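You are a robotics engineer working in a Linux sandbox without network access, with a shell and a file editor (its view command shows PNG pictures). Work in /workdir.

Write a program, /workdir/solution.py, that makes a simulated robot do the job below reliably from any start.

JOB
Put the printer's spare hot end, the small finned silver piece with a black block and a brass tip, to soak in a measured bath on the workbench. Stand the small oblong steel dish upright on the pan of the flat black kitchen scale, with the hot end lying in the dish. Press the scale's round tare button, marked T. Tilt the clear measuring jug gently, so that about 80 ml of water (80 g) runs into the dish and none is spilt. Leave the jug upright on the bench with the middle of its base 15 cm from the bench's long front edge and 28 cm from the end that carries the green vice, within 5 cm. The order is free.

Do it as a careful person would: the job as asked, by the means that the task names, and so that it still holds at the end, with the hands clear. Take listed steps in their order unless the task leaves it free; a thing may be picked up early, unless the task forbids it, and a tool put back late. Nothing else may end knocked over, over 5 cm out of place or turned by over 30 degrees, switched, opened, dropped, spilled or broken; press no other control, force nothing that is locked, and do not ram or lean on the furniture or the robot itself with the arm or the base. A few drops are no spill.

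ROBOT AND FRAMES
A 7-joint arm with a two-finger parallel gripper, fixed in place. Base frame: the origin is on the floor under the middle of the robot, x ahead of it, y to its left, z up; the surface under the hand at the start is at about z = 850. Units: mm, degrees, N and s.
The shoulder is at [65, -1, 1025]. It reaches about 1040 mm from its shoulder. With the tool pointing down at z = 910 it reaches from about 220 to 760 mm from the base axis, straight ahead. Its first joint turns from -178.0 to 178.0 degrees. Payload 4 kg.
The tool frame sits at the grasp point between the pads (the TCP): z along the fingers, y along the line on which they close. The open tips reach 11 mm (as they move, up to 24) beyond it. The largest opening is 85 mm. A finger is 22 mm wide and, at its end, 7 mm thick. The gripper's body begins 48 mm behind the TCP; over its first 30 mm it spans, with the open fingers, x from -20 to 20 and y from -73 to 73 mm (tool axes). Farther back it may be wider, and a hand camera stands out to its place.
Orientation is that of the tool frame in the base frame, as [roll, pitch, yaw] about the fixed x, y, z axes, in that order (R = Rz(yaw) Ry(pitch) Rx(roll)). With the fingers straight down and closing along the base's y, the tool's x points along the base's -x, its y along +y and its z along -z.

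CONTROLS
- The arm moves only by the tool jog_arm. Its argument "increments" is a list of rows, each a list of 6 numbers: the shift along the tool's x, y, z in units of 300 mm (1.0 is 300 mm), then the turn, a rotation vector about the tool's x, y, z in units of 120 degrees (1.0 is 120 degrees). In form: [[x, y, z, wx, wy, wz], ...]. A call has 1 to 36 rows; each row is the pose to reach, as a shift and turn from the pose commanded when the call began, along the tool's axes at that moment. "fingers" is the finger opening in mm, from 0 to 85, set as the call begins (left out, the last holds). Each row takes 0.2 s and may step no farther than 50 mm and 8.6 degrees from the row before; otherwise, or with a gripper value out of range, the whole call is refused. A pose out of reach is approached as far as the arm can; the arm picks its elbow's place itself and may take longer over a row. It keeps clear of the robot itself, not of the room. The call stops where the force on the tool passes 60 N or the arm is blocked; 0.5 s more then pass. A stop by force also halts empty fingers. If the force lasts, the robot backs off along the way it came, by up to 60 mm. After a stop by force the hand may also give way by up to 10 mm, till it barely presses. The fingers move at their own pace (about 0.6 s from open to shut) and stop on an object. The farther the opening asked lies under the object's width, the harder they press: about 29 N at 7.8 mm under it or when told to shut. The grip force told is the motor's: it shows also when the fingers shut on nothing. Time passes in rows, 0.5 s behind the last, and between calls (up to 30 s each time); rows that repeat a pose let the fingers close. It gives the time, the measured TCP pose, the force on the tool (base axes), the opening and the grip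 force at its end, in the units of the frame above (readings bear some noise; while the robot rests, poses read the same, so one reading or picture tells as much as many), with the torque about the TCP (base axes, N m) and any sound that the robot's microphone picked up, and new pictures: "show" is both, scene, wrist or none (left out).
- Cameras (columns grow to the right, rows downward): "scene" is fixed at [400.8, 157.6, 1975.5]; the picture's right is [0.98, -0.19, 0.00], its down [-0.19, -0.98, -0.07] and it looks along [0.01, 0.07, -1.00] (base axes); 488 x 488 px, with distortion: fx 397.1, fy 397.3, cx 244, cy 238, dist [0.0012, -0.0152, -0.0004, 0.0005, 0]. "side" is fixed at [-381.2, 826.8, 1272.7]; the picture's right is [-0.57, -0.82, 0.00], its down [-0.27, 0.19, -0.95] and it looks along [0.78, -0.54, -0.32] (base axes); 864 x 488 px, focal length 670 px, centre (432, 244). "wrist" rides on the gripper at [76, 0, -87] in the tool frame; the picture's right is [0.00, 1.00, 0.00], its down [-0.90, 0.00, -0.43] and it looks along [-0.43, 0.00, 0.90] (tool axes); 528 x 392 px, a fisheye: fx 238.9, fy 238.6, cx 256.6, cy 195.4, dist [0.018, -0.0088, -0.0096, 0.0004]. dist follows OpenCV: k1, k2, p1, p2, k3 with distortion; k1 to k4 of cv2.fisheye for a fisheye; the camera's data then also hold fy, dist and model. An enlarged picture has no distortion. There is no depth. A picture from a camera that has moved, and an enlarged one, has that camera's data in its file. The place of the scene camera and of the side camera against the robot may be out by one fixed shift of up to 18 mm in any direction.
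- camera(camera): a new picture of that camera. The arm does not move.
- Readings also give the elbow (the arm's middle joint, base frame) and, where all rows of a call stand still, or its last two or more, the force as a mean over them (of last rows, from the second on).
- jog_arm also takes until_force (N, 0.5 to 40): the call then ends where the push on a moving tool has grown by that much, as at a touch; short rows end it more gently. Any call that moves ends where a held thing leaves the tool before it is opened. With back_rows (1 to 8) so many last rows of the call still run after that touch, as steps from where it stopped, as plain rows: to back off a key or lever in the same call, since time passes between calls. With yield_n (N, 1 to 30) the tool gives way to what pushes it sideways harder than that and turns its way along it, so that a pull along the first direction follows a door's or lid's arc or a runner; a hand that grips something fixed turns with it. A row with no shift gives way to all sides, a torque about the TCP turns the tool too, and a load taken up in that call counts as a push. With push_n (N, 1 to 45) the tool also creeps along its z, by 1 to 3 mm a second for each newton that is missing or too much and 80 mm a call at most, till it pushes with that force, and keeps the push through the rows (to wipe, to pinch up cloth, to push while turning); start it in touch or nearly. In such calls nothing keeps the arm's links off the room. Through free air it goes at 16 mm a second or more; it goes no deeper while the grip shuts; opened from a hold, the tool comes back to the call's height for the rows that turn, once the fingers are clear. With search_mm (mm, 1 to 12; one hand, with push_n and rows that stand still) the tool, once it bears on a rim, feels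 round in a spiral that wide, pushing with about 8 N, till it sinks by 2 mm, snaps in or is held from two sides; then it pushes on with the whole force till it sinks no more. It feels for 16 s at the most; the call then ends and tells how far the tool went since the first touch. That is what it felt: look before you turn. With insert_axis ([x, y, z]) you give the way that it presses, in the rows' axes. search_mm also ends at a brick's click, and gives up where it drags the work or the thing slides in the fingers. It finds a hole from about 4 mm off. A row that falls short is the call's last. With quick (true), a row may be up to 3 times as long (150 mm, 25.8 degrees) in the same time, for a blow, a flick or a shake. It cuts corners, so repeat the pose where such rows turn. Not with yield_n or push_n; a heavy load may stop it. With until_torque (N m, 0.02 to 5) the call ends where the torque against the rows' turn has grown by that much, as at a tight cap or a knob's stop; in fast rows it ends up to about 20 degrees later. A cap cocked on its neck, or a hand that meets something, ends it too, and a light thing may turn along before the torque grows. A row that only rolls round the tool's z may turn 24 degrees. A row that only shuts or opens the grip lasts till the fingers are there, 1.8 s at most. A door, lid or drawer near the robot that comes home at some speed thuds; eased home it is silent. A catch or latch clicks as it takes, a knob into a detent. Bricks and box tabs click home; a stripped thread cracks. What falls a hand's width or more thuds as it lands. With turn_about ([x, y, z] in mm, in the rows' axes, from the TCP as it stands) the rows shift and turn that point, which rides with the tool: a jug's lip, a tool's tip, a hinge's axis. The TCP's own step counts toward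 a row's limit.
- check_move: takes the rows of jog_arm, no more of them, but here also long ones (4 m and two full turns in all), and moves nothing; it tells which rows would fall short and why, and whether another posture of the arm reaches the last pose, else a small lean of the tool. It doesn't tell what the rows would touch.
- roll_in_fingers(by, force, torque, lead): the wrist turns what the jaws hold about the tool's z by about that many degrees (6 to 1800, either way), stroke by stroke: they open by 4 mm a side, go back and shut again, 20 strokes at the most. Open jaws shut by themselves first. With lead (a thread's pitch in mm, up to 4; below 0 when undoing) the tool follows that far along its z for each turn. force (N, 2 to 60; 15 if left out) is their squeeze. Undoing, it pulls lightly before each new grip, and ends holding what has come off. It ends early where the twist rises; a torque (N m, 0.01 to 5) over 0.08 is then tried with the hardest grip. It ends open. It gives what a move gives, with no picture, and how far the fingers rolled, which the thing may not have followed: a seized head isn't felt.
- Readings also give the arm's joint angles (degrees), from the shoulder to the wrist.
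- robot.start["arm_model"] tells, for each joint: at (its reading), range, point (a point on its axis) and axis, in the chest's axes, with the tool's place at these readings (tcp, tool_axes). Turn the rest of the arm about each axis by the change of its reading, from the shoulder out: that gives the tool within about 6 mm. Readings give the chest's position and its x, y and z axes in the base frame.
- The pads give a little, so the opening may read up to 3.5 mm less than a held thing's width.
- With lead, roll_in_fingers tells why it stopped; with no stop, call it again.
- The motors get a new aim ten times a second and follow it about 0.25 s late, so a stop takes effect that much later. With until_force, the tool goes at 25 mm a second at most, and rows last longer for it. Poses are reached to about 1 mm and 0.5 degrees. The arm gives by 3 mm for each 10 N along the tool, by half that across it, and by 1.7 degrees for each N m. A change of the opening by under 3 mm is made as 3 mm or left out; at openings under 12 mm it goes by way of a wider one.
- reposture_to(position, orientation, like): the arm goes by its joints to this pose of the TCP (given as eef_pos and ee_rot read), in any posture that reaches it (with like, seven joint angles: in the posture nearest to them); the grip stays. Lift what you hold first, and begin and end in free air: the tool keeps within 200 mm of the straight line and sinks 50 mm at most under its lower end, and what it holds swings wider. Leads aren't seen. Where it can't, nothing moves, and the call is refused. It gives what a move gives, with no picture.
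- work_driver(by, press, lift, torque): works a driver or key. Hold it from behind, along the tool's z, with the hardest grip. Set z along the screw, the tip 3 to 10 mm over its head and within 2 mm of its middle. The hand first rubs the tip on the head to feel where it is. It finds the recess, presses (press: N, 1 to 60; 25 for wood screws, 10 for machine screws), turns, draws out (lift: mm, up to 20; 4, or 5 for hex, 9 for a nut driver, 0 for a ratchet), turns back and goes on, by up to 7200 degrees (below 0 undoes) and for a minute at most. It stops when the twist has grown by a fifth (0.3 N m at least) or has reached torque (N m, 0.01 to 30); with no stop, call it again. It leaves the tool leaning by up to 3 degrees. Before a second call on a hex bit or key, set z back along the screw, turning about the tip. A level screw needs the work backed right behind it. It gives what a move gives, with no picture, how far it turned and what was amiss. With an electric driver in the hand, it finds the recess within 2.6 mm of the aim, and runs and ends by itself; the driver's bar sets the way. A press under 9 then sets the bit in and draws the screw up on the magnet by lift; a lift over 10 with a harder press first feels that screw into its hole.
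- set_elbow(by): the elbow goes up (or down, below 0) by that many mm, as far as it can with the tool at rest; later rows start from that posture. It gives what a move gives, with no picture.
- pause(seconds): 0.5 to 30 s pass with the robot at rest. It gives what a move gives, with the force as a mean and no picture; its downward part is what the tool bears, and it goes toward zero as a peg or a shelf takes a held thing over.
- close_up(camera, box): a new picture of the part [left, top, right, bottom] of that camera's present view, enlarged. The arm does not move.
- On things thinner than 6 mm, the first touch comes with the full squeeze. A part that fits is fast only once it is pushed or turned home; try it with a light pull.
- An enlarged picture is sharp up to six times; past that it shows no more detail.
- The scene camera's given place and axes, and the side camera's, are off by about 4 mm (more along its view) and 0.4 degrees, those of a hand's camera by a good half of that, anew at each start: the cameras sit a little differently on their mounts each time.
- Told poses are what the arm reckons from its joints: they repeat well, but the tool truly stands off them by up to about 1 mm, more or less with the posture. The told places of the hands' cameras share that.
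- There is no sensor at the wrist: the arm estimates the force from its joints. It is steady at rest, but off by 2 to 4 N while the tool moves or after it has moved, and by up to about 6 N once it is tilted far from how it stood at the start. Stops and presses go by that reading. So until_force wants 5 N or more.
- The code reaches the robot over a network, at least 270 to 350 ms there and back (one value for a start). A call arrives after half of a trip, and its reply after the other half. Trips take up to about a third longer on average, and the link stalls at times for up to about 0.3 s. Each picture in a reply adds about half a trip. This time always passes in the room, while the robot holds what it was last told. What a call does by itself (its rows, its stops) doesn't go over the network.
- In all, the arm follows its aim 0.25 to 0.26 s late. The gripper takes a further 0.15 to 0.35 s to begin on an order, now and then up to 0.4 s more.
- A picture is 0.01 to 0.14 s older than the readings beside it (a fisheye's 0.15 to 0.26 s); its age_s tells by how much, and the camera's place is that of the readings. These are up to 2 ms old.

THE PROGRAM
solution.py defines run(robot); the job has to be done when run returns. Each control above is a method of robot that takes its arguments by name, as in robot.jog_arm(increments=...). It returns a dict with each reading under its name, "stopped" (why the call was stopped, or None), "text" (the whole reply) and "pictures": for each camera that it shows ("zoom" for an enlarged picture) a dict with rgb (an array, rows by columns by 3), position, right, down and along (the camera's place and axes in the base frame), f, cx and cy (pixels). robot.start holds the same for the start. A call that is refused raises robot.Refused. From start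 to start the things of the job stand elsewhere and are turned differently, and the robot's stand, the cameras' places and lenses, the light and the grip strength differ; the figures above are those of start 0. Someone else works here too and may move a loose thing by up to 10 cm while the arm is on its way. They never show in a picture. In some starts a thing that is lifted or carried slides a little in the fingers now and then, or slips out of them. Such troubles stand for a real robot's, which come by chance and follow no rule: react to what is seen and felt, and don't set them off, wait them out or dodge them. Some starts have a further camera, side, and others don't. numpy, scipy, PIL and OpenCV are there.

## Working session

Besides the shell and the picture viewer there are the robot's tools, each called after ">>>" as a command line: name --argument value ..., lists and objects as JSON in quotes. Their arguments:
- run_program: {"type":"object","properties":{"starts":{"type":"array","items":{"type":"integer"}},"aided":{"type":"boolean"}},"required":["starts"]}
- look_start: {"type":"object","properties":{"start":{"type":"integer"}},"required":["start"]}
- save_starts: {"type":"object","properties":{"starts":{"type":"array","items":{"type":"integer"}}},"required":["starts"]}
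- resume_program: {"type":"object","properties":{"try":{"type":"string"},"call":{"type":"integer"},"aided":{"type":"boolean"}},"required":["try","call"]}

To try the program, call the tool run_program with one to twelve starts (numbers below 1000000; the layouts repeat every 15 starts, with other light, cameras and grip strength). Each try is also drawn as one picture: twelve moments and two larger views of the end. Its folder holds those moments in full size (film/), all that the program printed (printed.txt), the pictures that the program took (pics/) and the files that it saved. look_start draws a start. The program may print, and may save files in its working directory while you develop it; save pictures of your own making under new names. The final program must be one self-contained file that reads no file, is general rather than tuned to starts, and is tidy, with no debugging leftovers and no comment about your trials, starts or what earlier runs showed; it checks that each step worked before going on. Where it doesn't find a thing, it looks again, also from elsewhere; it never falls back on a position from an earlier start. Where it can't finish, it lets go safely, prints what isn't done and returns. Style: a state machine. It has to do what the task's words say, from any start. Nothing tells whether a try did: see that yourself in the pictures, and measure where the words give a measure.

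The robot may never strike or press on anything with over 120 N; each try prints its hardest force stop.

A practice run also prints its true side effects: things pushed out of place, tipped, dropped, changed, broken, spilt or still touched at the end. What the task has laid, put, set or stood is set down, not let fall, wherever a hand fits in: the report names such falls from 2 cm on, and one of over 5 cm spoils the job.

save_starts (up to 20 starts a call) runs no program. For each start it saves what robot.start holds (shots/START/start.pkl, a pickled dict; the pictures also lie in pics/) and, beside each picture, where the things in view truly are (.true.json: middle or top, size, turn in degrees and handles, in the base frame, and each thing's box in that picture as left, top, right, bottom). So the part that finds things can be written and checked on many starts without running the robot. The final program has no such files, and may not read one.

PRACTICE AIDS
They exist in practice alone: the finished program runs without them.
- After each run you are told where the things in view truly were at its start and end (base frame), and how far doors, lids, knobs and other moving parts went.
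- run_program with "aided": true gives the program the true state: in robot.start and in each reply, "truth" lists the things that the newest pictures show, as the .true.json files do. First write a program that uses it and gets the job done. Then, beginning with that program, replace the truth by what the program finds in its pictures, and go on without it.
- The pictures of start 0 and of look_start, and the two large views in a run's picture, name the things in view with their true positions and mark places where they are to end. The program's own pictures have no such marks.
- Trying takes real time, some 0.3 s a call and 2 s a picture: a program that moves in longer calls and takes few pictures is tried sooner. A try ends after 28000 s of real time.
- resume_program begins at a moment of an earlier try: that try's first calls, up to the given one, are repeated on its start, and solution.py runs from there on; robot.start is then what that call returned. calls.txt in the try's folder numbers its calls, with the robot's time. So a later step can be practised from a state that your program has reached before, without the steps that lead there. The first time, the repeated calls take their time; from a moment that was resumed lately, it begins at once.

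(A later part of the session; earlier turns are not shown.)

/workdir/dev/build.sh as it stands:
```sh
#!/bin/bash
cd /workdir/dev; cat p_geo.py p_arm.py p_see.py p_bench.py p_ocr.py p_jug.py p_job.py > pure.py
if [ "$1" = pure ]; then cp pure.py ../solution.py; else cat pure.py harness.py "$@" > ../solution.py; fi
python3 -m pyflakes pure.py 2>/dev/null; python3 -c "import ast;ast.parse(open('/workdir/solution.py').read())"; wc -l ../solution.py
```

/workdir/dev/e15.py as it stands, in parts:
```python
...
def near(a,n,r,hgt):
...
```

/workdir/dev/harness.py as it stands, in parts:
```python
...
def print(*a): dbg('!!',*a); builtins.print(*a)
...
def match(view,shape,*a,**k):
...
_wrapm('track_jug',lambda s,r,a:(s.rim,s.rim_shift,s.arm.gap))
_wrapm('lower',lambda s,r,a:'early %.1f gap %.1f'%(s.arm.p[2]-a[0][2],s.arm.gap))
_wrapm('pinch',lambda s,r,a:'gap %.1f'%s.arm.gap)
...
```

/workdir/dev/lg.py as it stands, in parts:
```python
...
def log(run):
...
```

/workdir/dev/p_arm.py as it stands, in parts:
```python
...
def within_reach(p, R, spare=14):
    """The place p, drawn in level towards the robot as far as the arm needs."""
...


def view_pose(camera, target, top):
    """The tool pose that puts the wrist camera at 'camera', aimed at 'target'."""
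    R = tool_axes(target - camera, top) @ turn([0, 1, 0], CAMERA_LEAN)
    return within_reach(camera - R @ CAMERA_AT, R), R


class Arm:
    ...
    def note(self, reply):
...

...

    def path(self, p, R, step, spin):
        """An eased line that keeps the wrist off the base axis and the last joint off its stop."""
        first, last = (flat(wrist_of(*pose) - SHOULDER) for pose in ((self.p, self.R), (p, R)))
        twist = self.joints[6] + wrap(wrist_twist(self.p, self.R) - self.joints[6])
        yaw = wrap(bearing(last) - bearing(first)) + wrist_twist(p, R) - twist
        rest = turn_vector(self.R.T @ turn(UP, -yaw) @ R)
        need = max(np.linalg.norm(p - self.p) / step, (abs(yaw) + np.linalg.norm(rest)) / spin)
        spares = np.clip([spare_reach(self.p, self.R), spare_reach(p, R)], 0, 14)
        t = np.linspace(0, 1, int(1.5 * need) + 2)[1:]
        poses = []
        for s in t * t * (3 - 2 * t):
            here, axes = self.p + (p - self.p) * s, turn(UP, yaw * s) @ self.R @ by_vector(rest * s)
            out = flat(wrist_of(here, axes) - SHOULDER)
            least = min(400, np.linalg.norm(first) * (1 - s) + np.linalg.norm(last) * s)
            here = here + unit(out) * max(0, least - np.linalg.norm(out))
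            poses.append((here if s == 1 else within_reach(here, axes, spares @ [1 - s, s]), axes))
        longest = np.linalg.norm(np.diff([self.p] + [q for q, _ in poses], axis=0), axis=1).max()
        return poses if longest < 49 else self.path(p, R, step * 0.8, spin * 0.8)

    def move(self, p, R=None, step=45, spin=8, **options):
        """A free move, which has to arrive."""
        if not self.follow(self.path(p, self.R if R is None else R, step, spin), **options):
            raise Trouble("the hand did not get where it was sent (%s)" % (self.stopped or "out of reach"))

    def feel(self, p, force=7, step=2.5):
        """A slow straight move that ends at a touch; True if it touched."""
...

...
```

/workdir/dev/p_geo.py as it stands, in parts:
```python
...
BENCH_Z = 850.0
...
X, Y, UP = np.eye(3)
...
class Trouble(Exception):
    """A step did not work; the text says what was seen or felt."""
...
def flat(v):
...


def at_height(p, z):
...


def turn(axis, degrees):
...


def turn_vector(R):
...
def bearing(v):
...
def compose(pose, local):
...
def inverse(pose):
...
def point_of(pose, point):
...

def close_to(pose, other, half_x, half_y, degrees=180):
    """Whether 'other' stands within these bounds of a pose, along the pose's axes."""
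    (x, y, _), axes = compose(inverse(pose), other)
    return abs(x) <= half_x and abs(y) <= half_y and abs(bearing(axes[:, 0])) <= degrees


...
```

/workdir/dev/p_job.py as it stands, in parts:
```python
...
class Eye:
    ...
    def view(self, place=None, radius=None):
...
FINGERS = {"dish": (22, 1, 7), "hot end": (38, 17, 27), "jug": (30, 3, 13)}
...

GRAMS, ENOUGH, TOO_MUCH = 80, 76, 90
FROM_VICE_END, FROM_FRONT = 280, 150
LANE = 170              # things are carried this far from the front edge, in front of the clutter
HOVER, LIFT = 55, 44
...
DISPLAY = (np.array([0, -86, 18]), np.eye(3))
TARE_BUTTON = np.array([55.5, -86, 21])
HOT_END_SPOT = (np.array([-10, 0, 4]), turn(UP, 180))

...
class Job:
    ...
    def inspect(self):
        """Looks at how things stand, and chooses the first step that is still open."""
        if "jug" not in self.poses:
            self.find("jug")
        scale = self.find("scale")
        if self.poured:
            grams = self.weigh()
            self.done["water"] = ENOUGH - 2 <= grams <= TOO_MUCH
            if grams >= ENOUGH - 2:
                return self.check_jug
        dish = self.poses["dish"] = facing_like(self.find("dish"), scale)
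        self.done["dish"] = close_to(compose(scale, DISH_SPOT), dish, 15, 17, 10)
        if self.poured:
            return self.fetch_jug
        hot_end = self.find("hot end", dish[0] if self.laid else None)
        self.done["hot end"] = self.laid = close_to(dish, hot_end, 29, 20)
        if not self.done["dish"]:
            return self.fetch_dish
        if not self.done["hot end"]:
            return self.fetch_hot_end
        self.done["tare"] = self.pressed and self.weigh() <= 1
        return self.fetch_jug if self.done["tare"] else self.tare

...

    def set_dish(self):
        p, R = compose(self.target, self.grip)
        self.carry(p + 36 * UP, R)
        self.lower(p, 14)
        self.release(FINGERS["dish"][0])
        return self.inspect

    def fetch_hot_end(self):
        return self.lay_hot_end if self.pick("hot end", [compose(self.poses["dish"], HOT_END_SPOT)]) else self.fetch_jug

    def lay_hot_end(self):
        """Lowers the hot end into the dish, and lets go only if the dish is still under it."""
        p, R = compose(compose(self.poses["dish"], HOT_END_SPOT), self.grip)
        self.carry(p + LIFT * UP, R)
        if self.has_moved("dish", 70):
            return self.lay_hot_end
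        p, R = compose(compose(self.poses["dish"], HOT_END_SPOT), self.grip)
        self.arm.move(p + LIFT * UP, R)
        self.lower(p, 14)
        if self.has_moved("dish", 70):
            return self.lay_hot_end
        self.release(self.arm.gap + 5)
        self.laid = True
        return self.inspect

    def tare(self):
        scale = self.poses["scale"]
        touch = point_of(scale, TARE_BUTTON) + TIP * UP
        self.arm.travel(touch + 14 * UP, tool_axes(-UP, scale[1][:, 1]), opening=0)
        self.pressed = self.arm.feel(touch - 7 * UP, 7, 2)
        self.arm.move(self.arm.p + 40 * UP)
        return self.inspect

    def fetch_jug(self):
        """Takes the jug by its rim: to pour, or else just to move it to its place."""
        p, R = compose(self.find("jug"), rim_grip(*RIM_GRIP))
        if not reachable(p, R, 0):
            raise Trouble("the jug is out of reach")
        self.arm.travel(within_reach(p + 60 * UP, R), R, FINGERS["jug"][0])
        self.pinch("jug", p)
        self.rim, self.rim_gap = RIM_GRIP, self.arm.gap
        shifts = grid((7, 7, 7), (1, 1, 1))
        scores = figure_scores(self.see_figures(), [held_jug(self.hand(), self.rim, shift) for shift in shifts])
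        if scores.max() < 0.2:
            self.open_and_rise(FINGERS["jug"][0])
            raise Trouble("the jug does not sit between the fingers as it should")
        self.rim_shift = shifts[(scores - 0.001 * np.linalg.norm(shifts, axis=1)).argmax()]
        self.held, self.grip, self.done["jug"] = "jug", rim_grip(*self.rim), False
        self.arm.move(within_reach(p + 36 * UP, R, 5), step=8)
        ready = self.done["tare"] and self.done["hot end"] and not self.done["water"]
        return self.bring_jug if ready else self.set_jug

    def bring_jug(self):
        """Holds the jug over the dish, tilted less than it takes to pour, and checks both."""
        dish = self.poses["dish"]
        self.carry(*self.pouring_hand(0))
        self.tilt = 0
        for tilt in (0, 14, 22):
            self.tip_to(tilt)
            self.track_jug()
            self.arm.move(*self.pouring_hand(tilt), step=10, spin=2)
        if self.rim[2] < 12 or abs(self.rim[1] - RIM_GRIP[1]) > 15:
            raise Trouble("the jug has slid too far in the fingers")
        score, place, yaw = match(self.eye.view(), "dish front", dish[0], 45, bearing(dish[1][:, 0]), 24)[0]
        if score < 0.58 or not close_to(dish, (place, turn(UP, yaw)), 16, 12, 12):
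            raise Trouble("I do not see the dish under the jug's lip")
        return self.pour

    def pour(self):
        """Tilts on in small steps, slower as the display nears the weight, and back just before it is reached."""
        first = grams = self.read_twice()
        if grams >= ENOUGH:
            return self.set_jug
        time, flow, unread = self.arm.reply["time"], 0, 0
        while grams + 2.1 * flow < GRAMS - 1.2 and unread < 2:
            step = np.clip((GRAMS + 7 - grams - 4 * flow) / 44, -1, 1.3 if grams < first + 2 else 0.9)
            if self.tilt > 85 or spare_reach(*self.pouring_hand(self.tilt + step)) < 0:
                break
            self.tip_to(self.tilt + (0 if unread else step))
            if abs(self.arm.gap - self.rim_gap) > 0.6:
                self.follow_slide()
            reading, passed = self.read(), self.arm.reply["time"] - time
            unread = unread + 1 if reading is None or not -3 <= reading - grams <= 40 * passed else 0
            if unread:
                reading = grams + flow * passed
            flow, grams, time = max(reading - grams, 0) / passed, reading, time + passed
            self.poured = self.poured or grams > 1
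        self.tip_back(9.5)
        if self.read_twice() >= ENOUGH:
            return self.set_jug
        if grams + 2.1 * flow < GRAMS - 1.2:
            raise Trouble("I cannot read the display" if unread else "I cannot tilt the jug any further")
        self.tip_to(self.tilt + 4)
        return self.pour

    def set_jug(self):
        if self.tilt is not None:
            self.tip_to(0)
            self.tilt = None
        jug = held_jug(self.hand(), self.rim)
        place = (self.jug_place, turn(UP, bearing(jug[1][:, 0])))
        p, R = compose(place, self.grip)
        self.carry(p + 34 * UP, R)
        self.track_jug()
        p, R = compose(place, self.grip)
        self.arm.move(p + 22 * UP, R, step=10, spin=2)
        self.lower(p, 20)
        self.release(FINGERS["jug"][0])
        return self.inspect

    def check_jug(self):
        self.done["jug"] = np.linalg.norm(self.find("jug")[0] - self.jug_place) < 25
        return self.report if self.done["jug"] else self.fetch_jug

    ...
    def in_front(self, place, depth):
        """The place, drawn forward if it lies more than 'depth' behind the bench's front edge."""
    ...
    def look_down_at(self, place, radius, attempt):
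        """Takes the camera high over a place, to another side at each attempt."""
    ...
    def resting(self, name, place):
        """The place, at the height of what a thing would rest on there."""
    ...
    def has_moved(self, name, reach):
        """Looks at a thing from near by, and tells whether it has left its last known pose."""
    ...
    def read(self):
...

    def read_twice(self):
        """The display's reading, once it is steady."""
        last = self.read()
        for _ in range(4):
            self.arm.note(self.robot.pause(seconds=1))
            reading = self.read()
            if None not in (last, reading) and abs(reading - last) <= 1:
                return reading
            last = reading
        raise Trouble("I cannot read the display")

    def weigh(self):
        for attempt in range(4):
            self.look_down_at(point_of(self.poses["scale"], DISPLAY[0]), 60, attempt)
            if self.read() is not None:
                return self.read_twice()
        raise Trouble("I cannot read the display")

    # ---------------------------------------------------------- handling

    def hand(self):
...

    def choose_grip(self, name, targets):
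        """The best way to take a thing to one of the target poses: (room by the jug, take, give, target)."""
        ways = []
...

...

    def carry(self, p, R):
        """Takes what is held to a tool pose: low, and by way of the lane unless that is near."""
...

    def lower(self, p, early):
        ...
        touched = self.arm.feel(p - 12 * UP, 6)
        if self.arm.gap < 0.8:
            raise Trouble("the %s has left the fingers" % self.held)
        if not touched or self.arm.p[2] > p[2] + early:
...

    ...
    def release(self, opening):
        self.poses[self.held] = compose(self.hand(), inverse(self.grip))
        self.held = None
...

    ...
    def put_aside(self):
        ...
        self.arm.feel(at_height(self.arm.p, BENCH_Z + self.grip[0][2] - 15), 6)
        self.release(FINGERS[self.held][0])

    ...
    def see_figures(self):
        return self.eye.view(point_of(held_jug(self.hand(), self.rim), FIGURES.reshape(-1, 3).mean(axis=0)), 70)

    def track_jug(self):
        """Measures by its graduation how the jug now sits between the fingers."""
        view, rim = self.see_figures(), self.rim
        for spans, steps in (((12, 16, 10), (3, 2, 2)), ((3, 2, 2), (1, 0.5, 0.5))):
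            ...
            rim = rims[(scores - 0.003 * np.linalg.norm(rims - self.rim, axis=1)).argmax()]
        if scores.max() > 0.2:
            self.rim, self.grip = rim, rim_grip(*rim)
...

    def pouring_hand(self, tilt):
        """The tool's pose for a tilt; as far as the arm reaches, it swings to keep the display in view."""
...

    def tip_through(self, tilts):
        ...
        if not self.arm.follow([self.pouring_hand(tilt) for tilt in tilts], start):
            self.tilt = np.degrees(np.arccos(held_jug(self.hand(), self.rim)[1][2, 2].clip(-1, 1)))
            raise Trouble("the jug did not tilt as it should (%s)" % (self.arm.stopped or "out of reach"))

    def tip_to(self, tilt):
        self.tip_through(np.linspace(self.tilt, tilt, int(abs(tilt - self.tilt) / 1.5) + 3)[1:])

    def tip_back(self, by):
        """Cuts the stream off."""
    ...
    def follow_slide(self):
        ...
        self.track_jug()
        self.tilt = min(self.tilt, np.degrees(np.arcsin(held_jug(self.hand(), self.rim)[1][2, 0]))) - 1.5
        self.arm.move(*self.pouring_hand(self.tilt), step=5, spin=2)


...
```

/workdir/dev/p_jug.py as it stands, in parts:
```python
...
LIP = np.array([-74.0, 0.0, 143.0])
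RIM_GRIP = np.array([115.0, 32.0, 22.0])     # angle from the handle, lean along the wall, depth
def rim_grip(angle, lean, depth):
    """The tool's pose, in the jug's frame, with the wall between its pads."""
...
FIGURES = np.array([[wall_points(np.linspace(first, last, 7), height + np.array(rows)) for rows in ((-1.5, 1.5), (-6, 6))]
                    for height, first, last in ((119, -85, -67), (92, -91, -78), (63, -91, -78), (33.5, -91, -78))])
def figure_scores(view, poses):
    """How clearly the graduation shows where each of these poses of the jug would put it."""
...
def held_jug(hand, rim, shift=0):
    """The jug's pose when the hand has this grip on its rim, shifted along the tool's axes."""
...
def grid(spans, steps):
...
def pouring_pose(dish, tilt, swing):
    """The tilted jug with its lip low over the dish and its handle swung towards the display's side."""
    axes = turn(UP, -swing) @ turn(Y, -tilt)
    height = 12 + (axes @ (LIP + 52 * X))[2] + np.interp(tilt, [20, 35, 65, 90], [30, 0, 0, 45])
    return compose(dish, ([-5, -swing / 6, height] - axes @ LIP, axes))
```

```bash
cd /workdir/dev; cat > t14.py <<'EOF'
from lg import log
import sys,glob,numpy as np
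np.set_printoptions(precision=0,suppress=True)
for d in sorted(sum([glob.glob('/workdir/runs/'+a+'*') for a in sys.argv[1:]],[])):
    r=d.split('/')[-1]
    try: L=log(r)
    except Exception as e: print(r,'no log'); continue
    T={}; o=[]
    for e in L:
        for n in ('steel dish','spare hot end','measuring jug','kitchen scale'):
            t=e['truth'].get(n)
            if not t: continue
            c=np.array(t['centre'])
            if n in T and 12<np.linalg.norm(c-T[n][0])<125 and abs(c[2]-T[n][0][2])<6 and not('jug' in e['tag'] and n=='measuring jug' and 'find' not in e['tag']): o.append('%s z%d moved %s [%s -> %s]'%(n,c[2],(c-T[n][0])[:2],T[n][1][:22],e['tag'][:22]))
            T[n]=(c,e['tag'])
    if o: print(r,*o,sep='\n    ')
EOF
python3 t14.py 018 019 020 021 022
```

```text
018_start12
    steel dish z864 moved [ 60. -56.] [nearz steel dish -> pre dish]
019_start11
    spare hot end z909 moved [-20. -19.] [held spare hot end -> held spare hot end]
    spare hot end z909 moved [-20.  21.] [held spare hot end -> held spare hot end]
019_start12
    steel dish z864 moved [-59. -15.] [pre -> pre dish]
    steel dish z864 moved [-25.  -6.] [pre dish -> pre]
019_start2
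    steel dish z864 moved [20. 23.] [pre -> pre dish]
019_start21
    steel dish z911 moved [-31. -30.] [held steel dish -> held steel dish]
019_start25
    steel dish z912 moved [-24. -23.] [held steel dish -> held steel dish]
    steel dish z882 moved [21. 15.] [held spare hot end -> held spare hot end]
019_start28
    steel dish z912 moved [-13. -12.] [held steel dish -> held steel dish]
    spare hot end z861 moved [-63. -39.] [pre hot -> held spare hot end]
019_start33
    steel dish z913 moved [-16. -16.] [held steel dish -> held steel dish]
019_start4
    steel dish z912 moved [-32. -33.] [held steel dish -> held steel dish]
019_start8
    steel dish z913 moved [ -9. -10.] [held steel dish -> held steel dish]
020_start0
    steel dish z882 moved [-66. -36.] [22 inspect/find/look_f -> 23 fetch_dish/pick/has]
    steel dish z882 moved [78. 42.] [30 fetch_dish/pick -> 31 inspect/find/look_f]
020_start8
    measuring jug z972 moved [14. 13.] [65 pour/read -> 66 pour/read_twice/rea]
021_start0
    measuring jug z975 moved [12. 10.] [67 pour/read -> 68 pour/read_twice/rea]
    measuring jug z974 moved [12. 10.] [86 pour/read -> 87 pour/read_twice/rea]
021_start2
    steel dish z864 moved [ -3. -78.] [20 inspect/find/look_f -> 21 fetch_dish/pick/has]
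    steel dish z882 moved [20. 49.] [52 fetch_jug/see_figur -> 53 bring_jug/track_jug]
    spare hot end z883 moved [18. 45.] [52 fetch_jug/see_figur -> 53 bring_jug/track_jug]
021_start20
    spare hot end z861 moved [-78.  89.] [25 fetch_hot_end/pick -> 26 inspect/find/look_f]
021_start22
    measuring jug z975 moved [-12. -12.] [86 pour/read -> 87 pour/read_twice/rea]
021_start25
    spare hot end z861 moved [ 28. -13.] [31 fetch_hot_end/pick -> 32 inspect/find/look_f]
    measuring jug z972 moved [11.  7.] [84 pour/read -> 85 pour/read_twice/rea]
    measuring jug z971 moved [13. 10.] [102 pour/read -> 103 pour/read_twice/re]
021_start28
    measuring jug z974 moved [14.  8.] [76 pour/read -> 77 pour/read_twice/rea]
021_start3
    measuring jug z980 moved [12. 11.] [64 pour/read -> 65 pour/read_twice/rea]
022_start20
    spare hot end z1121 moved [68. 15.] [86 check_jug/weigh/rea -> 87 check_jug/weigh/rea]
    spare hot end z1118 moved [ 94. -50.] [88 check_jug/weigh/rea -> 89 check_jug/weigh/rea]
    spare hot end z1118 moved [20. 56.] [89 check_jug/weigh/rea -> 90 inspect/find/look_f]
    spare hot end z1116 moved [-52. -37.] [90 inspect/find/look_f -> 91 inspect/weigh/read]
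    spare hot end z1121 moved [66. 17.] [91 inspect/weigh/read -> 92 inspect/weigh/read]
    spare hot end z1118 moved [ 92. -51.] [93 inspect/weigh/read -> 94 inspect/weigh/read]
    spare hot end z1118 moved [20. 57.] [94 inspect/weigh/read -> 95 inspect/find/look_f]
    spare hot end z1116 moved [-51. -37.] [95 inspect/find/look_f -> 96 inspect/weigh/read]
    spare hot end z1121 moved [66. 16.] [96 inspect/weigh/read -> 97 inspect/weigh/read]
    spare hot end z1118 moved [ 92. -51.] [98 inspect/weigh/read -> 99 inspect/weigh/read]
    spare hot end z1118 moved [20. 57.] [99 inspect/weigh/read -> 100 inspect/find/look_]
    spare hot end z1116 moved [-51. -37.] [100 inspect/find/look_ -> 101 inspect/weigh/read]
    spare hot end z1121 moved [67. 16.] [101 inspect/weigh/read -> 102 inspect/weigh/read]
    spare hot end z1118 moved [ 92. -50.] [103 inspect/weigh/read -> 104 inspect/weigh/read]
    spare hot end z1118 moved [20. 56.] [104 inspect/weigh/read -> 105 inspect/find/look_]
    spare hot end z1117 moved [-52. -35.] [105 inspect/find/look_ -> 106 inspect/weigh/read]
    spare hot end z1121 moved [67. 15.] [106 inspect/weigh/read -> 107 inspect/weigh/read]
    spare hot end z1117 moved [ 93. -52.] [108 inspect/weigh/read -> 109 inspect/weigh/read]
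    spare hot end z1118 moved [20. 57.] [109 inspect/weigh/read -> 110 inspect/find/look_]
    spare hot end z1116 moved [-51. -36.] [110 inspect/find/look_ -> 111 inspect/weigh/read]
    spare hot end z1120 moved [66. 17.] [111 inspect/weigh/read -> 112 inspect/weigh/read]
    spare hot end z1115 moved [ 92. -50.] [113 inspect/weigh/read -> 114 inspect/weigh/read]
    spare hot end z1114 moved [19. 56.] [114 inspect/weigh/read -> 115 inspect/find/look_]
022_start25
    steel dish z864 moved [56. 10.] [13 inspect/find/look_f -> 14 fetch_dish/pick/has]
    spare hot end z1122 moved [68. 15.] [130 check_jug/weigh/re -> 131 check_jug/weigh/re]
    spare hot end z1119 moved [ 94. -51.] [132 check_jug/weigh/re -> 133 check_jug/weigh/re]
    spare hot end z1117 moved [20. 57.] [133 check_jug/weigh/re -> 134 inspect/find/look_]
    spare hot end z1118 moved [-53. -35.] [134 inspect/find/look_ -> 135 inspect/weigh/read]
    spare hot end z1122 moved [67. 16.] [135 inspect/weigh/read -> 136 inspect/weigh/read]
    spare hot end z1117 moved [ 94. -51.] [137 inspect/weigh/read -> 138 inspect/weigh/read]
    spare hot end z1119 moved [19. 58.] [138 inspect/weigh/read -> 139 inspect/find/look_]
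    spare hot end z1117 moved [-50. -35.] [139 inspect/find/look_ -> 140 inspect/weigh/read]
    spare hot end z1121 moved [67. 14.] [140 inspect/weigh/read -> 141 inspect/weigh/read]
    spare hot end z1117 moved [ 92. -50.] [142 inspect/weigh/read -> 143 inspect/weigh/read]
    spare hot end z1115 moved [21. 57.] [143 inspect/weigh/read -> 144 inspect/find/look_]
    spare hot end z1113 moved [-52. -37.] [144 inspect/find/look_ -> 145 inspect/weigh/read]
    spare hot end z1118 moved [66. 15.] [145 inspect/weigh/read -> 146 inspect/weigh/read]
    spare hot end z1115 moved [ 90. -49.] [147 inspect/weigh/read -> 148 inspect/weigh/read]
    spare hot end z1116 moved [20. 56.] [148 inspect/weigh/read -> 149 inspect/find/look_]
    spare hot end z1112 moved [-52. -35.] [149 inspect/find/look_ -> 150 inspect/weigh/read]
    spare hot end z1114 moved [ 90. -47.] [152 inspect/weigh/read -> 153 inspect/weigh/read]
    spare hot end z1114 moved [21. 55.] [153 inspect/weigh/read -> 154 inspect/find/look_]
    spare hot end z1112 moved [-50. -35.] [154 inspect/find/look_ -> 155 inspect/weigh/read]
    spare hot end z1116 moved [64. 15.] [155 inspect/weigh/read -> 156 inspect/weigh/read]
    spare hot end z1113 moved [ 91. -50.] [157 inspect/weigh/read -> 158 inspect/weigh/read]
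    spare hot end z1113 moved [22. 56.] [158 inspect/weigh/read -> 159 inspect/find/look_]
    spare hot end z1112 moved [-52. -35.] [159 inspect/find/look_ -> 160 inspect/weigh/read]
    spare hot end z1116 moved [64. 16.] [160 inspect/weigh/read -> 161 inspect/weigh/read]
    spare hot end z1115 moved [-124.   13.] [161 inspect/weigh/read -> 162 inspect/weigh/read]
    spare hot end z1113 moved [ 91. -49.] [162 inspect/weigh/read -> 163 inspect/weigh/read]
    spare hot end z1113 moved [20. 56.] [163 inspect/weigh/read -> 164 inspect/find/look_]
    spare hot end z1111 moved [-51. -34.] [164 inspect/find/look_ -> 165 inspect/weigh/read]
    spare hot end z1115 moved [64. 15.] [165 inspect/weigh/read -> 166 inspect/weigh/read]
    spare hot end z1112 moved [ 91. -49.] [167 inspect/weigh/read -> 168 inspect/weigh/read]
    spare hot end z1111 moved [21. 57.] [168 inspect/weigh/read -> 169 inspect/find/look_]
    spare hot end z1111 moved [-50. -36.] [169 inspect/find/look_ -> 170 inspect/weigh/read]
    spare hot end z1116 moved [65. 15.] [170 inspect/weigh/read -> 171 inspect/weigh/read]
    spare hot end z1110 moved [21. 53.] [173 inspect/weigh/read -> 174 inspect/find/look_]
    spare hot end z1109 moved [-51. -34.] [174 inspect/find/look_ -> 175 inspect/weigh/read]
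    spare hot end z1113 moved [64. 15.] [175 inspect/weigh/read -> 176 inspect/weigh/read]
    spare hot end z1112 moved [-124.   13.] [176 inspect/weigh/read -> 177 inspect/weigh/read]
    spare hot end z1111 moved [ 90. -48.] [177 inspect/weigh/read -> 178 inspect/weigh/read]
    spare hot end z1110 moved [21. 53.] [178 inspect/weigh/read -> 179 inspect/find/look_]
    spare hot end z1108 moved [-51. -33.] [179 inspect/find/look_ -> 180 inspect/weigh/read]
    spare hot end z1114 moved [-122.   13.] [181 inspect/weigh/read -> 182 inspect/weigh/read]
    spare hot end z1111 moved [ 88. -48.] [182 inspect/weigh/read -> 183 inspect/weigh/read]
    spare hot end z1110 moved [23. 54.] [183 inspect/weigh/read -> 184 inspect/find/look_]
    spare hot end z1108 moved [-52. -34.] [184 inspect/find/look_ -> 185 inspect/weigh/read]
    spare hot end z1113 moved [64. 15.] [185 inspect/weigh/read -> 186 inspect/weigh/read]
    spare hot end z1113 moved [-122.   12.] [186 inspect/weigh/read -> 187 inspect/weigh/read]
    spare hot end z1110 moved [ 88. -47.] [187 inspect/weigh/read -> 188 inspect/weigh/read]
    spare hot end z1110 moved [21. 54.] [188 inspect/weigh/read -> 189 inspect/find/look_]
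    spare hot end z1107 moved [-50. -36.] [189 inspect/find/look_ -> 190 inspect/weigh/read]
    spare hot end z1113 moved [-123.   15.] [191 inspect/weigh/read -> 192 inspect/weigh/read]
    spare hot end z1108 moved [ 89. -51.] [192 inspect/weigh/read -> 193 inspect/weigh/read]
```

```bash
cd /workdir/dev; cp p_job.py p_job_v1.py; cat > /tmp/pt.py <<'EOF'
def sub(f,a,b):
    s=open(f).read(); assert s.count(a)==1,(s.count(a),a); open(f,'w').write(s.replace(a,b))
def between(f,a,b,new):
    s=open(f).read(); i=s.index(a); j=s.index(b,i); open(f,'w').write(s[:i]+new+s[j:])
EOF
python3 - <<'EOF'
exec(open('/tmp/pt.py').read())
A,J,G,U='p_arm.py','p_job.py','p_geo.py','p_jug.py'
sub(A,'''    def path(self, p, R, step, spin):
        """An eased line that keeps the wrist off the base axis and the last joint off its stop."""''','''    def path(self, p, R, step, spin, berth):
        """An eased line that keeps the wrist 'berth' off the shoulder and the last joint off its stop."""''')
sub(A,'''        t = np.linspace(0, 1, int(1.5 * need) + 2)[1:]
        poses = []
        for s in t * t * (3 - 2 * t):''','''        poses = []
        for s in eased(need):''')
sub(A,'least = min(400, ','least = min(berth, ')
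sub(A,'step * 0.8, spin * 0.8)','step * 0.8, spin * 0.8, berth)')
sub(A,'step=45, spin=8, **options):','step=45, spin=8, berth=400, **options):')
sub(A,'else R, step, spin), **options)','else R, step, spin, berth), **options)')
sub(A,'''def view_pose(''','''def eased(steps):
    """Shares of a way of so many full steps that starts and ends softly."""
    t = np.linspace(0, 1, int(1.5 * steps) + 2)[1:]
    return t * t * (3 - 2 * t)


def view_pose(''')
sub(G,'''def close_to(''','''def raised(pose, by):
    return pose[0] + by * UP, pose[1]


def upright(pose):
    return pose[0], turn(UP, bearing(pose[1][:, 0]))


def close_to(''')
sub(U,'''[20, 35, 65, 90], [30, 0, 0, 45])
    return compose(dish, ([-5, -swing / 6, height] - axes @ LIP, axes))''','''[14, 35, 65, 90], [42, 0, 0, 45])
    return compose(dish, ([4, 0, height] - axes @ LIP, axes))''')
sub(J,'GRAMS, ENOUGH, TOO_MUCH = 80, 76, 90','GRAMS, ENOUGH, TOO_MUCH = 80, 76, 90\nFIRST_PART = 66         # the display can lag by some grams, so the water is left to settle before the rest follows')
sub(J,'np.array([-10, 0, 4])','np.array([-15, 0, 4])')
sub(J,'close_to(dish, hot_end, 29, 20)','close_to(dish, hot_end, 31, 20)')
between(J,'    def set_dish(self):','    def fetch_hot_end','''    def set_dish(self):
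        self.carry(raised(self.target, 36))
        self.lower(self.target, 14)
        self.release(FINGERS["dish"][0])
        return self.inspect

''')
between(J,'        p, R = compose(compose(self.poses["dish"], HOT_END_SPOT), self.grip)\n        self.carry','        if self.has_moved("dish", 70):\n            return self.lay_hot_end\n        self.release','''        self.carry(raised(compose(self.poses["dish"], HOT_END_SPOT), LIFT))
        if self.has_moved("dish", 70):
            return self.lay_hot_end
        spot = compose(self.poses["dish"], HOT_END_SPOT)
        self.carry(raised(spot, LIFT))
        self.lower(spot, 14)
''')
sub(J,'''        self.pressed = self.arm.feel(touch - 7 * UP, 7, 2)
''','''        self.arm.feel(touch - 9 * UP, 7, 2)
        self.pressed = True
''')
sub(J,'''        self.arm.move(within_reach(p + 36 * UP, R, 5), step=8)
        ready = self.done["tare"] and self.done["hot end"] and not self.done["water"]
        return self.bring_jug if ready else self.set_jug
''','''        self.arm.move(within_reach(p + LIFT * UP, R, 5), step=8)
        ready = self.done["tare"] and self.done["hot end"] and not self.done["water"]
        return self.bring_jug if ready else self.set_jug
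''')
between(J,'        self.carry(*self.pouring_hand(0))','        score, place, yaw = match(self.eye.view(), "dish front"','''        self.check_hold()
        self.carry(pouring_pose(dish, 0, 0))
        self.tilt = 0
        for tilt in (12, 22):
            self.tip_to(tilt)
            self.check_hold()
            self.arm.move(*self.pouring_hand(tilt), step=10, spin=2)
''')
between(J,'        first = grams = self.read_twice()','            if self.tilt > 85','''        first = grams = self.steady_reading()
        if grams >= ENOUGH:
            return self.set_jug
        aim = FIRST_PART if grams < FIRST_PART - 15 else GRAMS
        time, flow, unread = self.arm.reply["time"], 0, 0
        while grams + 2 * flow < aim - 1 and unread < 2:
            step = np.clip((aim + 7 - grams - 4 * flow) / 44, -1, 1 if grams < first + 2 else 0.45)
''')
between(J,'        self.tip_back(9.5)','    def check_jug','''        self.tip_back(9.5)
        if self.steady_reading() >= ENOUGH:
            return self.set_jug
        if grams + 2 * flow < aim - 1:
            raise Trouble("I cannot read the display" if unread else "I cannot tilt the jug any further")
        self.tip_to(self.tilt + 7)
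        return self.pour

    def set_jug(self):
        self.straighten_jug()
        place = (self.jug_place, upright(self.held_pose())[1])
        self.carry(raised(place, 30))
        self.lower(place, 26)
        self.release(FINGERS["jug"][0])
        return self.inspect

''')
between(J,'    def read_twice(self):','    # ---------------------------------------------------------- handling','''    def steady_reading(self):
        last = self.read()
        for _ in range(4):
            self.arm.note(self.robot.pause(seconds=1))
            reading = self.read()
            if None not in (last, reading) and abs(reading - last) <= 1:
                return reading
            last = reading
        raise Trouble("I cannot read the display")

    def weigh(self):
        """Reads the display from above, from one side after another in case of glare."""
        for attempt in range(4):
            self.look_down_at(point_of(self.poses["scale"], DISPLAY[0]), 60, attempt)
            reading = self.read()
            if reading is not None and self.read() in (reading - 1, reading, reading + 1):
                return reading
        raise Trouble("I cannot read the display")

''')
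sub(J,'''    def choose_grip(''','''    def held_pose(self):
        return compose(self.hand(), inverse(self.grip))

    def choose_grip(''')
between(J,'    def carry(self, p, R):','        if self.arm.gap < 0.8:\n            raise Trouble("the %s has left','''    def carry(self, goal):
        """Takes what is held to a pose: low, and by way of the lane unless the pose is near."""
        if self.held == "jug":
            self.track_jug()
        (start, axes), (end, end_axes) = upright(self.held_pose()), goal
        clear = max(start[2], self.resting(self.held, start)[2] + LIFT)
        legs = [(at_height(start, max(clear, end[2])), axes)]
        if np.linalg.norm(flat(end - start)) > 160:
            leave, enter = (at_height(self.in_front(place, LANE), BENCH_Z + LIFT) for place in (start, end))
            legs = [(at_height(start, clear), axes), (at_height((start + leave) / 2, clear), axes), (leave, axes),
                    (enter, end_axes), (at_height((enter + end) / 2, max(enter[2], end[2])), end_axes)]
        for pose in legs + [goal]:
            if self.shift(pose) > 30 and self.held == "jug":
                self.track_jug()
        self.shift(goal)

    def shift(self, pose):
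        """Takes what is held straight to a pose, and tells how far that was."""
        p, R = compose(pose, self.grip)
        way = np.linalg.norm(p - self.arm.p) + np.linalg.norm(turn_vector(self.arm.R.T @ R))
        if way > 3:
            self.arm.move(p, R, step=min(way / 3 + 5, 25 if self.held == "jug" else 45), berth=250)
        return way

    def lower(self, pose, early):
        """Lowers what is held until it rests, which it has to do no more than 'early' above the pose."""
        p, _ = compose(pose, self.grip)
        touched = self.arm.feel(p - 12 * UP, 6)
''')
s=open(J).read(); s=s.replace('self.poses[self.held] = compose(self.hand(), inverse(self.grip))','self.poses[self.held] = self.held_pose()'); open(J,'w').write(s)
between(J,'        if self.tilt is not None:\n            self.tip_to(0)\n            self.tilt = None\n        clear','        self.release(FINGERS[self.held][0])','''        self.straighten_jug()
        place, axes = upright(self.held_pose())
        self.carry((at_height(self.in_front(place, LANE), BENCH_Z + LIFT), axes))
        self.arm.feel(self.arm.p - (LIFT + 15) * UP, 6)
''')
between(J,'        view, rim = self.see_figures(), self.rim','        if scores.max() > 0.2:','''        view, rim = self.see_figures(), self.rim - [0, 0, 9]        # it can only slide out, not in
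        for spans, steps in (((12, 16, 12), (3, 2, 2)), ((3, 2, 2), (1, 0.5, 0.5))):
            rims = rim + grid(spans, steps)
            scores = figure_scores(view, [held_jug(self.hand(), trial, self.rim_shift) for trial in rims])
            rim = rims[(scores - 0.003 * np.linalg.norm(rims - self.rim, axis=1)).argmax()]
''')
sub(J,'''    def pouring_hand(''','''    def check_hold(self):
        self.track_jug()
        if self.rim[2] < 10 or abs(self.rim[1] - RIM_GRIP[1]) > 15:
            raise Trouble("the jug has slid too far in the fingers")

    def pouring_hand(''')
sub(J,'''        self.tip_through(np.linspace(self.tilt, tilt, int(abs(tilt - self.tilt) / 1.5) + 3)[1:])
''','''        self.tip_through(self.tilt + (tilt - self.tilt) * eased(abs(tilt - self.tilt) / 1.5 + 1))

    def straighten_jug(self):
        if self.tilt is not None:
            self.tip_to(0)
            self.tilt = None
''')
s=open(J).read()
s=s.replace('held_jug(self.hand(), self.rim)[1][2, 2]','self.held_pose()[1][2, 2]').replace('held_jug(self.hand(), self.rim)[1][2, 0]','self.held_pose()[1][2, 0]').replace('point_of(held_jug(self.hand(), self.rim), FIGURES.reshape(-1, 3).mean(axis=0))','point_of(self.held_pose(), FIGURES.reshape(-1, 3).mean(axis=0))')
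open(J,'w').write(s)
sub(J,'''        self.rim, self.rim_gap = RIM_GRIP, self.arm.gap
''','''        self.rim, self.grip = RIM_GRIP, rim_grip(*RIM_GRIP)
''')
sub(J,'''self.held, self.grip, self.done["jug"] = "jug", rim_grip(*self.rim), False''','''self.held, self.done["jug"] = "jug", False''')
sub('harness.py',"'early %.1f gap %.1f'%(s.arm.p[2]-a[0][2],s.arm.gap)","'early %.1f gap %.1f'%(s.held_pose()[0][2]-a[0][0][2],s.arm.gap)")
EOF
grep -n "read_twice\|rim_gap" p_job.py; ./build.sh; sed -n '/def put_aside/,$p' p_job.py
```

```text
118:        self.rim = self.rim_shift = self.rim_gap = self.tilt = None
254:            if abs(self.arm.gap - self.rim_gap) > 0.6:
564:        self.rim_gap = self.arm.gap
1268 ../solution.py
    def put_aside(self):
        """Sets what is held down on the lane."""
        self.straighten_jug()
        place, axes = upright(self.held_pose())
        self.carry((at_height(self.in_front(place, LANE), BENCH_Z + LIFT), axes))
        self.arm.feel(self.arm.p - (LIFT + 15) * UP, 6)
        self.release(FINGERS[self.held][0])

    # ----------------------------------------------------------- pouring

    def see_figures(self):
        return self.eye.view(point_of(self.held_pose(), FIGURES.reshape(-1, 3).mean(axis=0)), 70)

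    def track_jug(self):
        """Measures by its graduation how the jug now sits between the fingers."""
        view, rim = self.see_figures(), self.rim - [0, 0, 9]        # it can only slide out, not in
        for spans, steps in (((12, 16, 12), (3, 2, 2)), ((3, 2, 2), (1, 0.5, 0.5))):
            rims = rim + grid(spans, steps)
            scores = figure_scores(view, [held_jug(self.hand(), trial, self.rim_shift) for trial in rims])
            rim = rims[(scores - 0.003 * np.linalg.norm(rims - self.rim, axis=1)).argmax()]
        if scores.max() > 0.2:
            self.rim, self.grip = rim, rim_grip(*rim)
        self.rim_gap = self.arm.gap

    def check_hold(self):
        self.track_jug()
        if self.rim[2] < 10 or abs(self.rim[1] - RIM_GRIP[1]) > 15:
            raise Trouble("the jug has slid too far in the fingers")

    def pouring_hand(self, tilt):
        """The tool's pose for a tilt; as far as the arm reaches, it swings to keep the display in view."""
        for swing in np.linspace(np.interp(tilt, [30, 52], [0, 18]), 0, 37):
            hand = compose(pouring_pose(self.poses["dish"], tilt, swing), self.grip)
            if spare_reach(*hand) > 12:
                break
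        return hand

    def tip_through(self, tilts):
        start, self.tilt = self.pouring_hand(self.tilt), tilts[-1]
        if not self.arm.follow([self.pouring_hand(tilt) for tilt in tilts], start):
            self.tilt = np.degrees(np.arccos(self.held_pose()[1][2, 2].clip(-1, 1)))
            raise Trouble("the jug did not tilt as it should (%s)" % (self.arm.stopped or "out of reach"))

    def tip_to(self, tilt):
        self.tip_through(self.tilt + (tilt - self.tilt) * eased(abs(tilt - self.tilt) / 1.5 + 1))

    def straighten_jug(self):
        if self.tilt is not None:
            self.tip_to(0)
            self.tilt = None

    def tip_back(self, by):
        """Cuts the stream off."""
        self.tip_through(self.tilt - by * np.array([0.16, 0.42, 0.68, 0.85, 0.95, 1]))

    def follow_slide(self):
        """Brings the lip back over the dish after a slide, with the jug a little less tilted than it is now."""
        self.track_jug()
        self.tilt = min(self.tilt, np.degrees(np.arcsin(self.held_pose()[1][2, 0]))) - 1.5
        self.arm.move(*self.pouring_hand(self.tilt), step=5, spin=2)


def run(robot):
    Job(robot).run()
```

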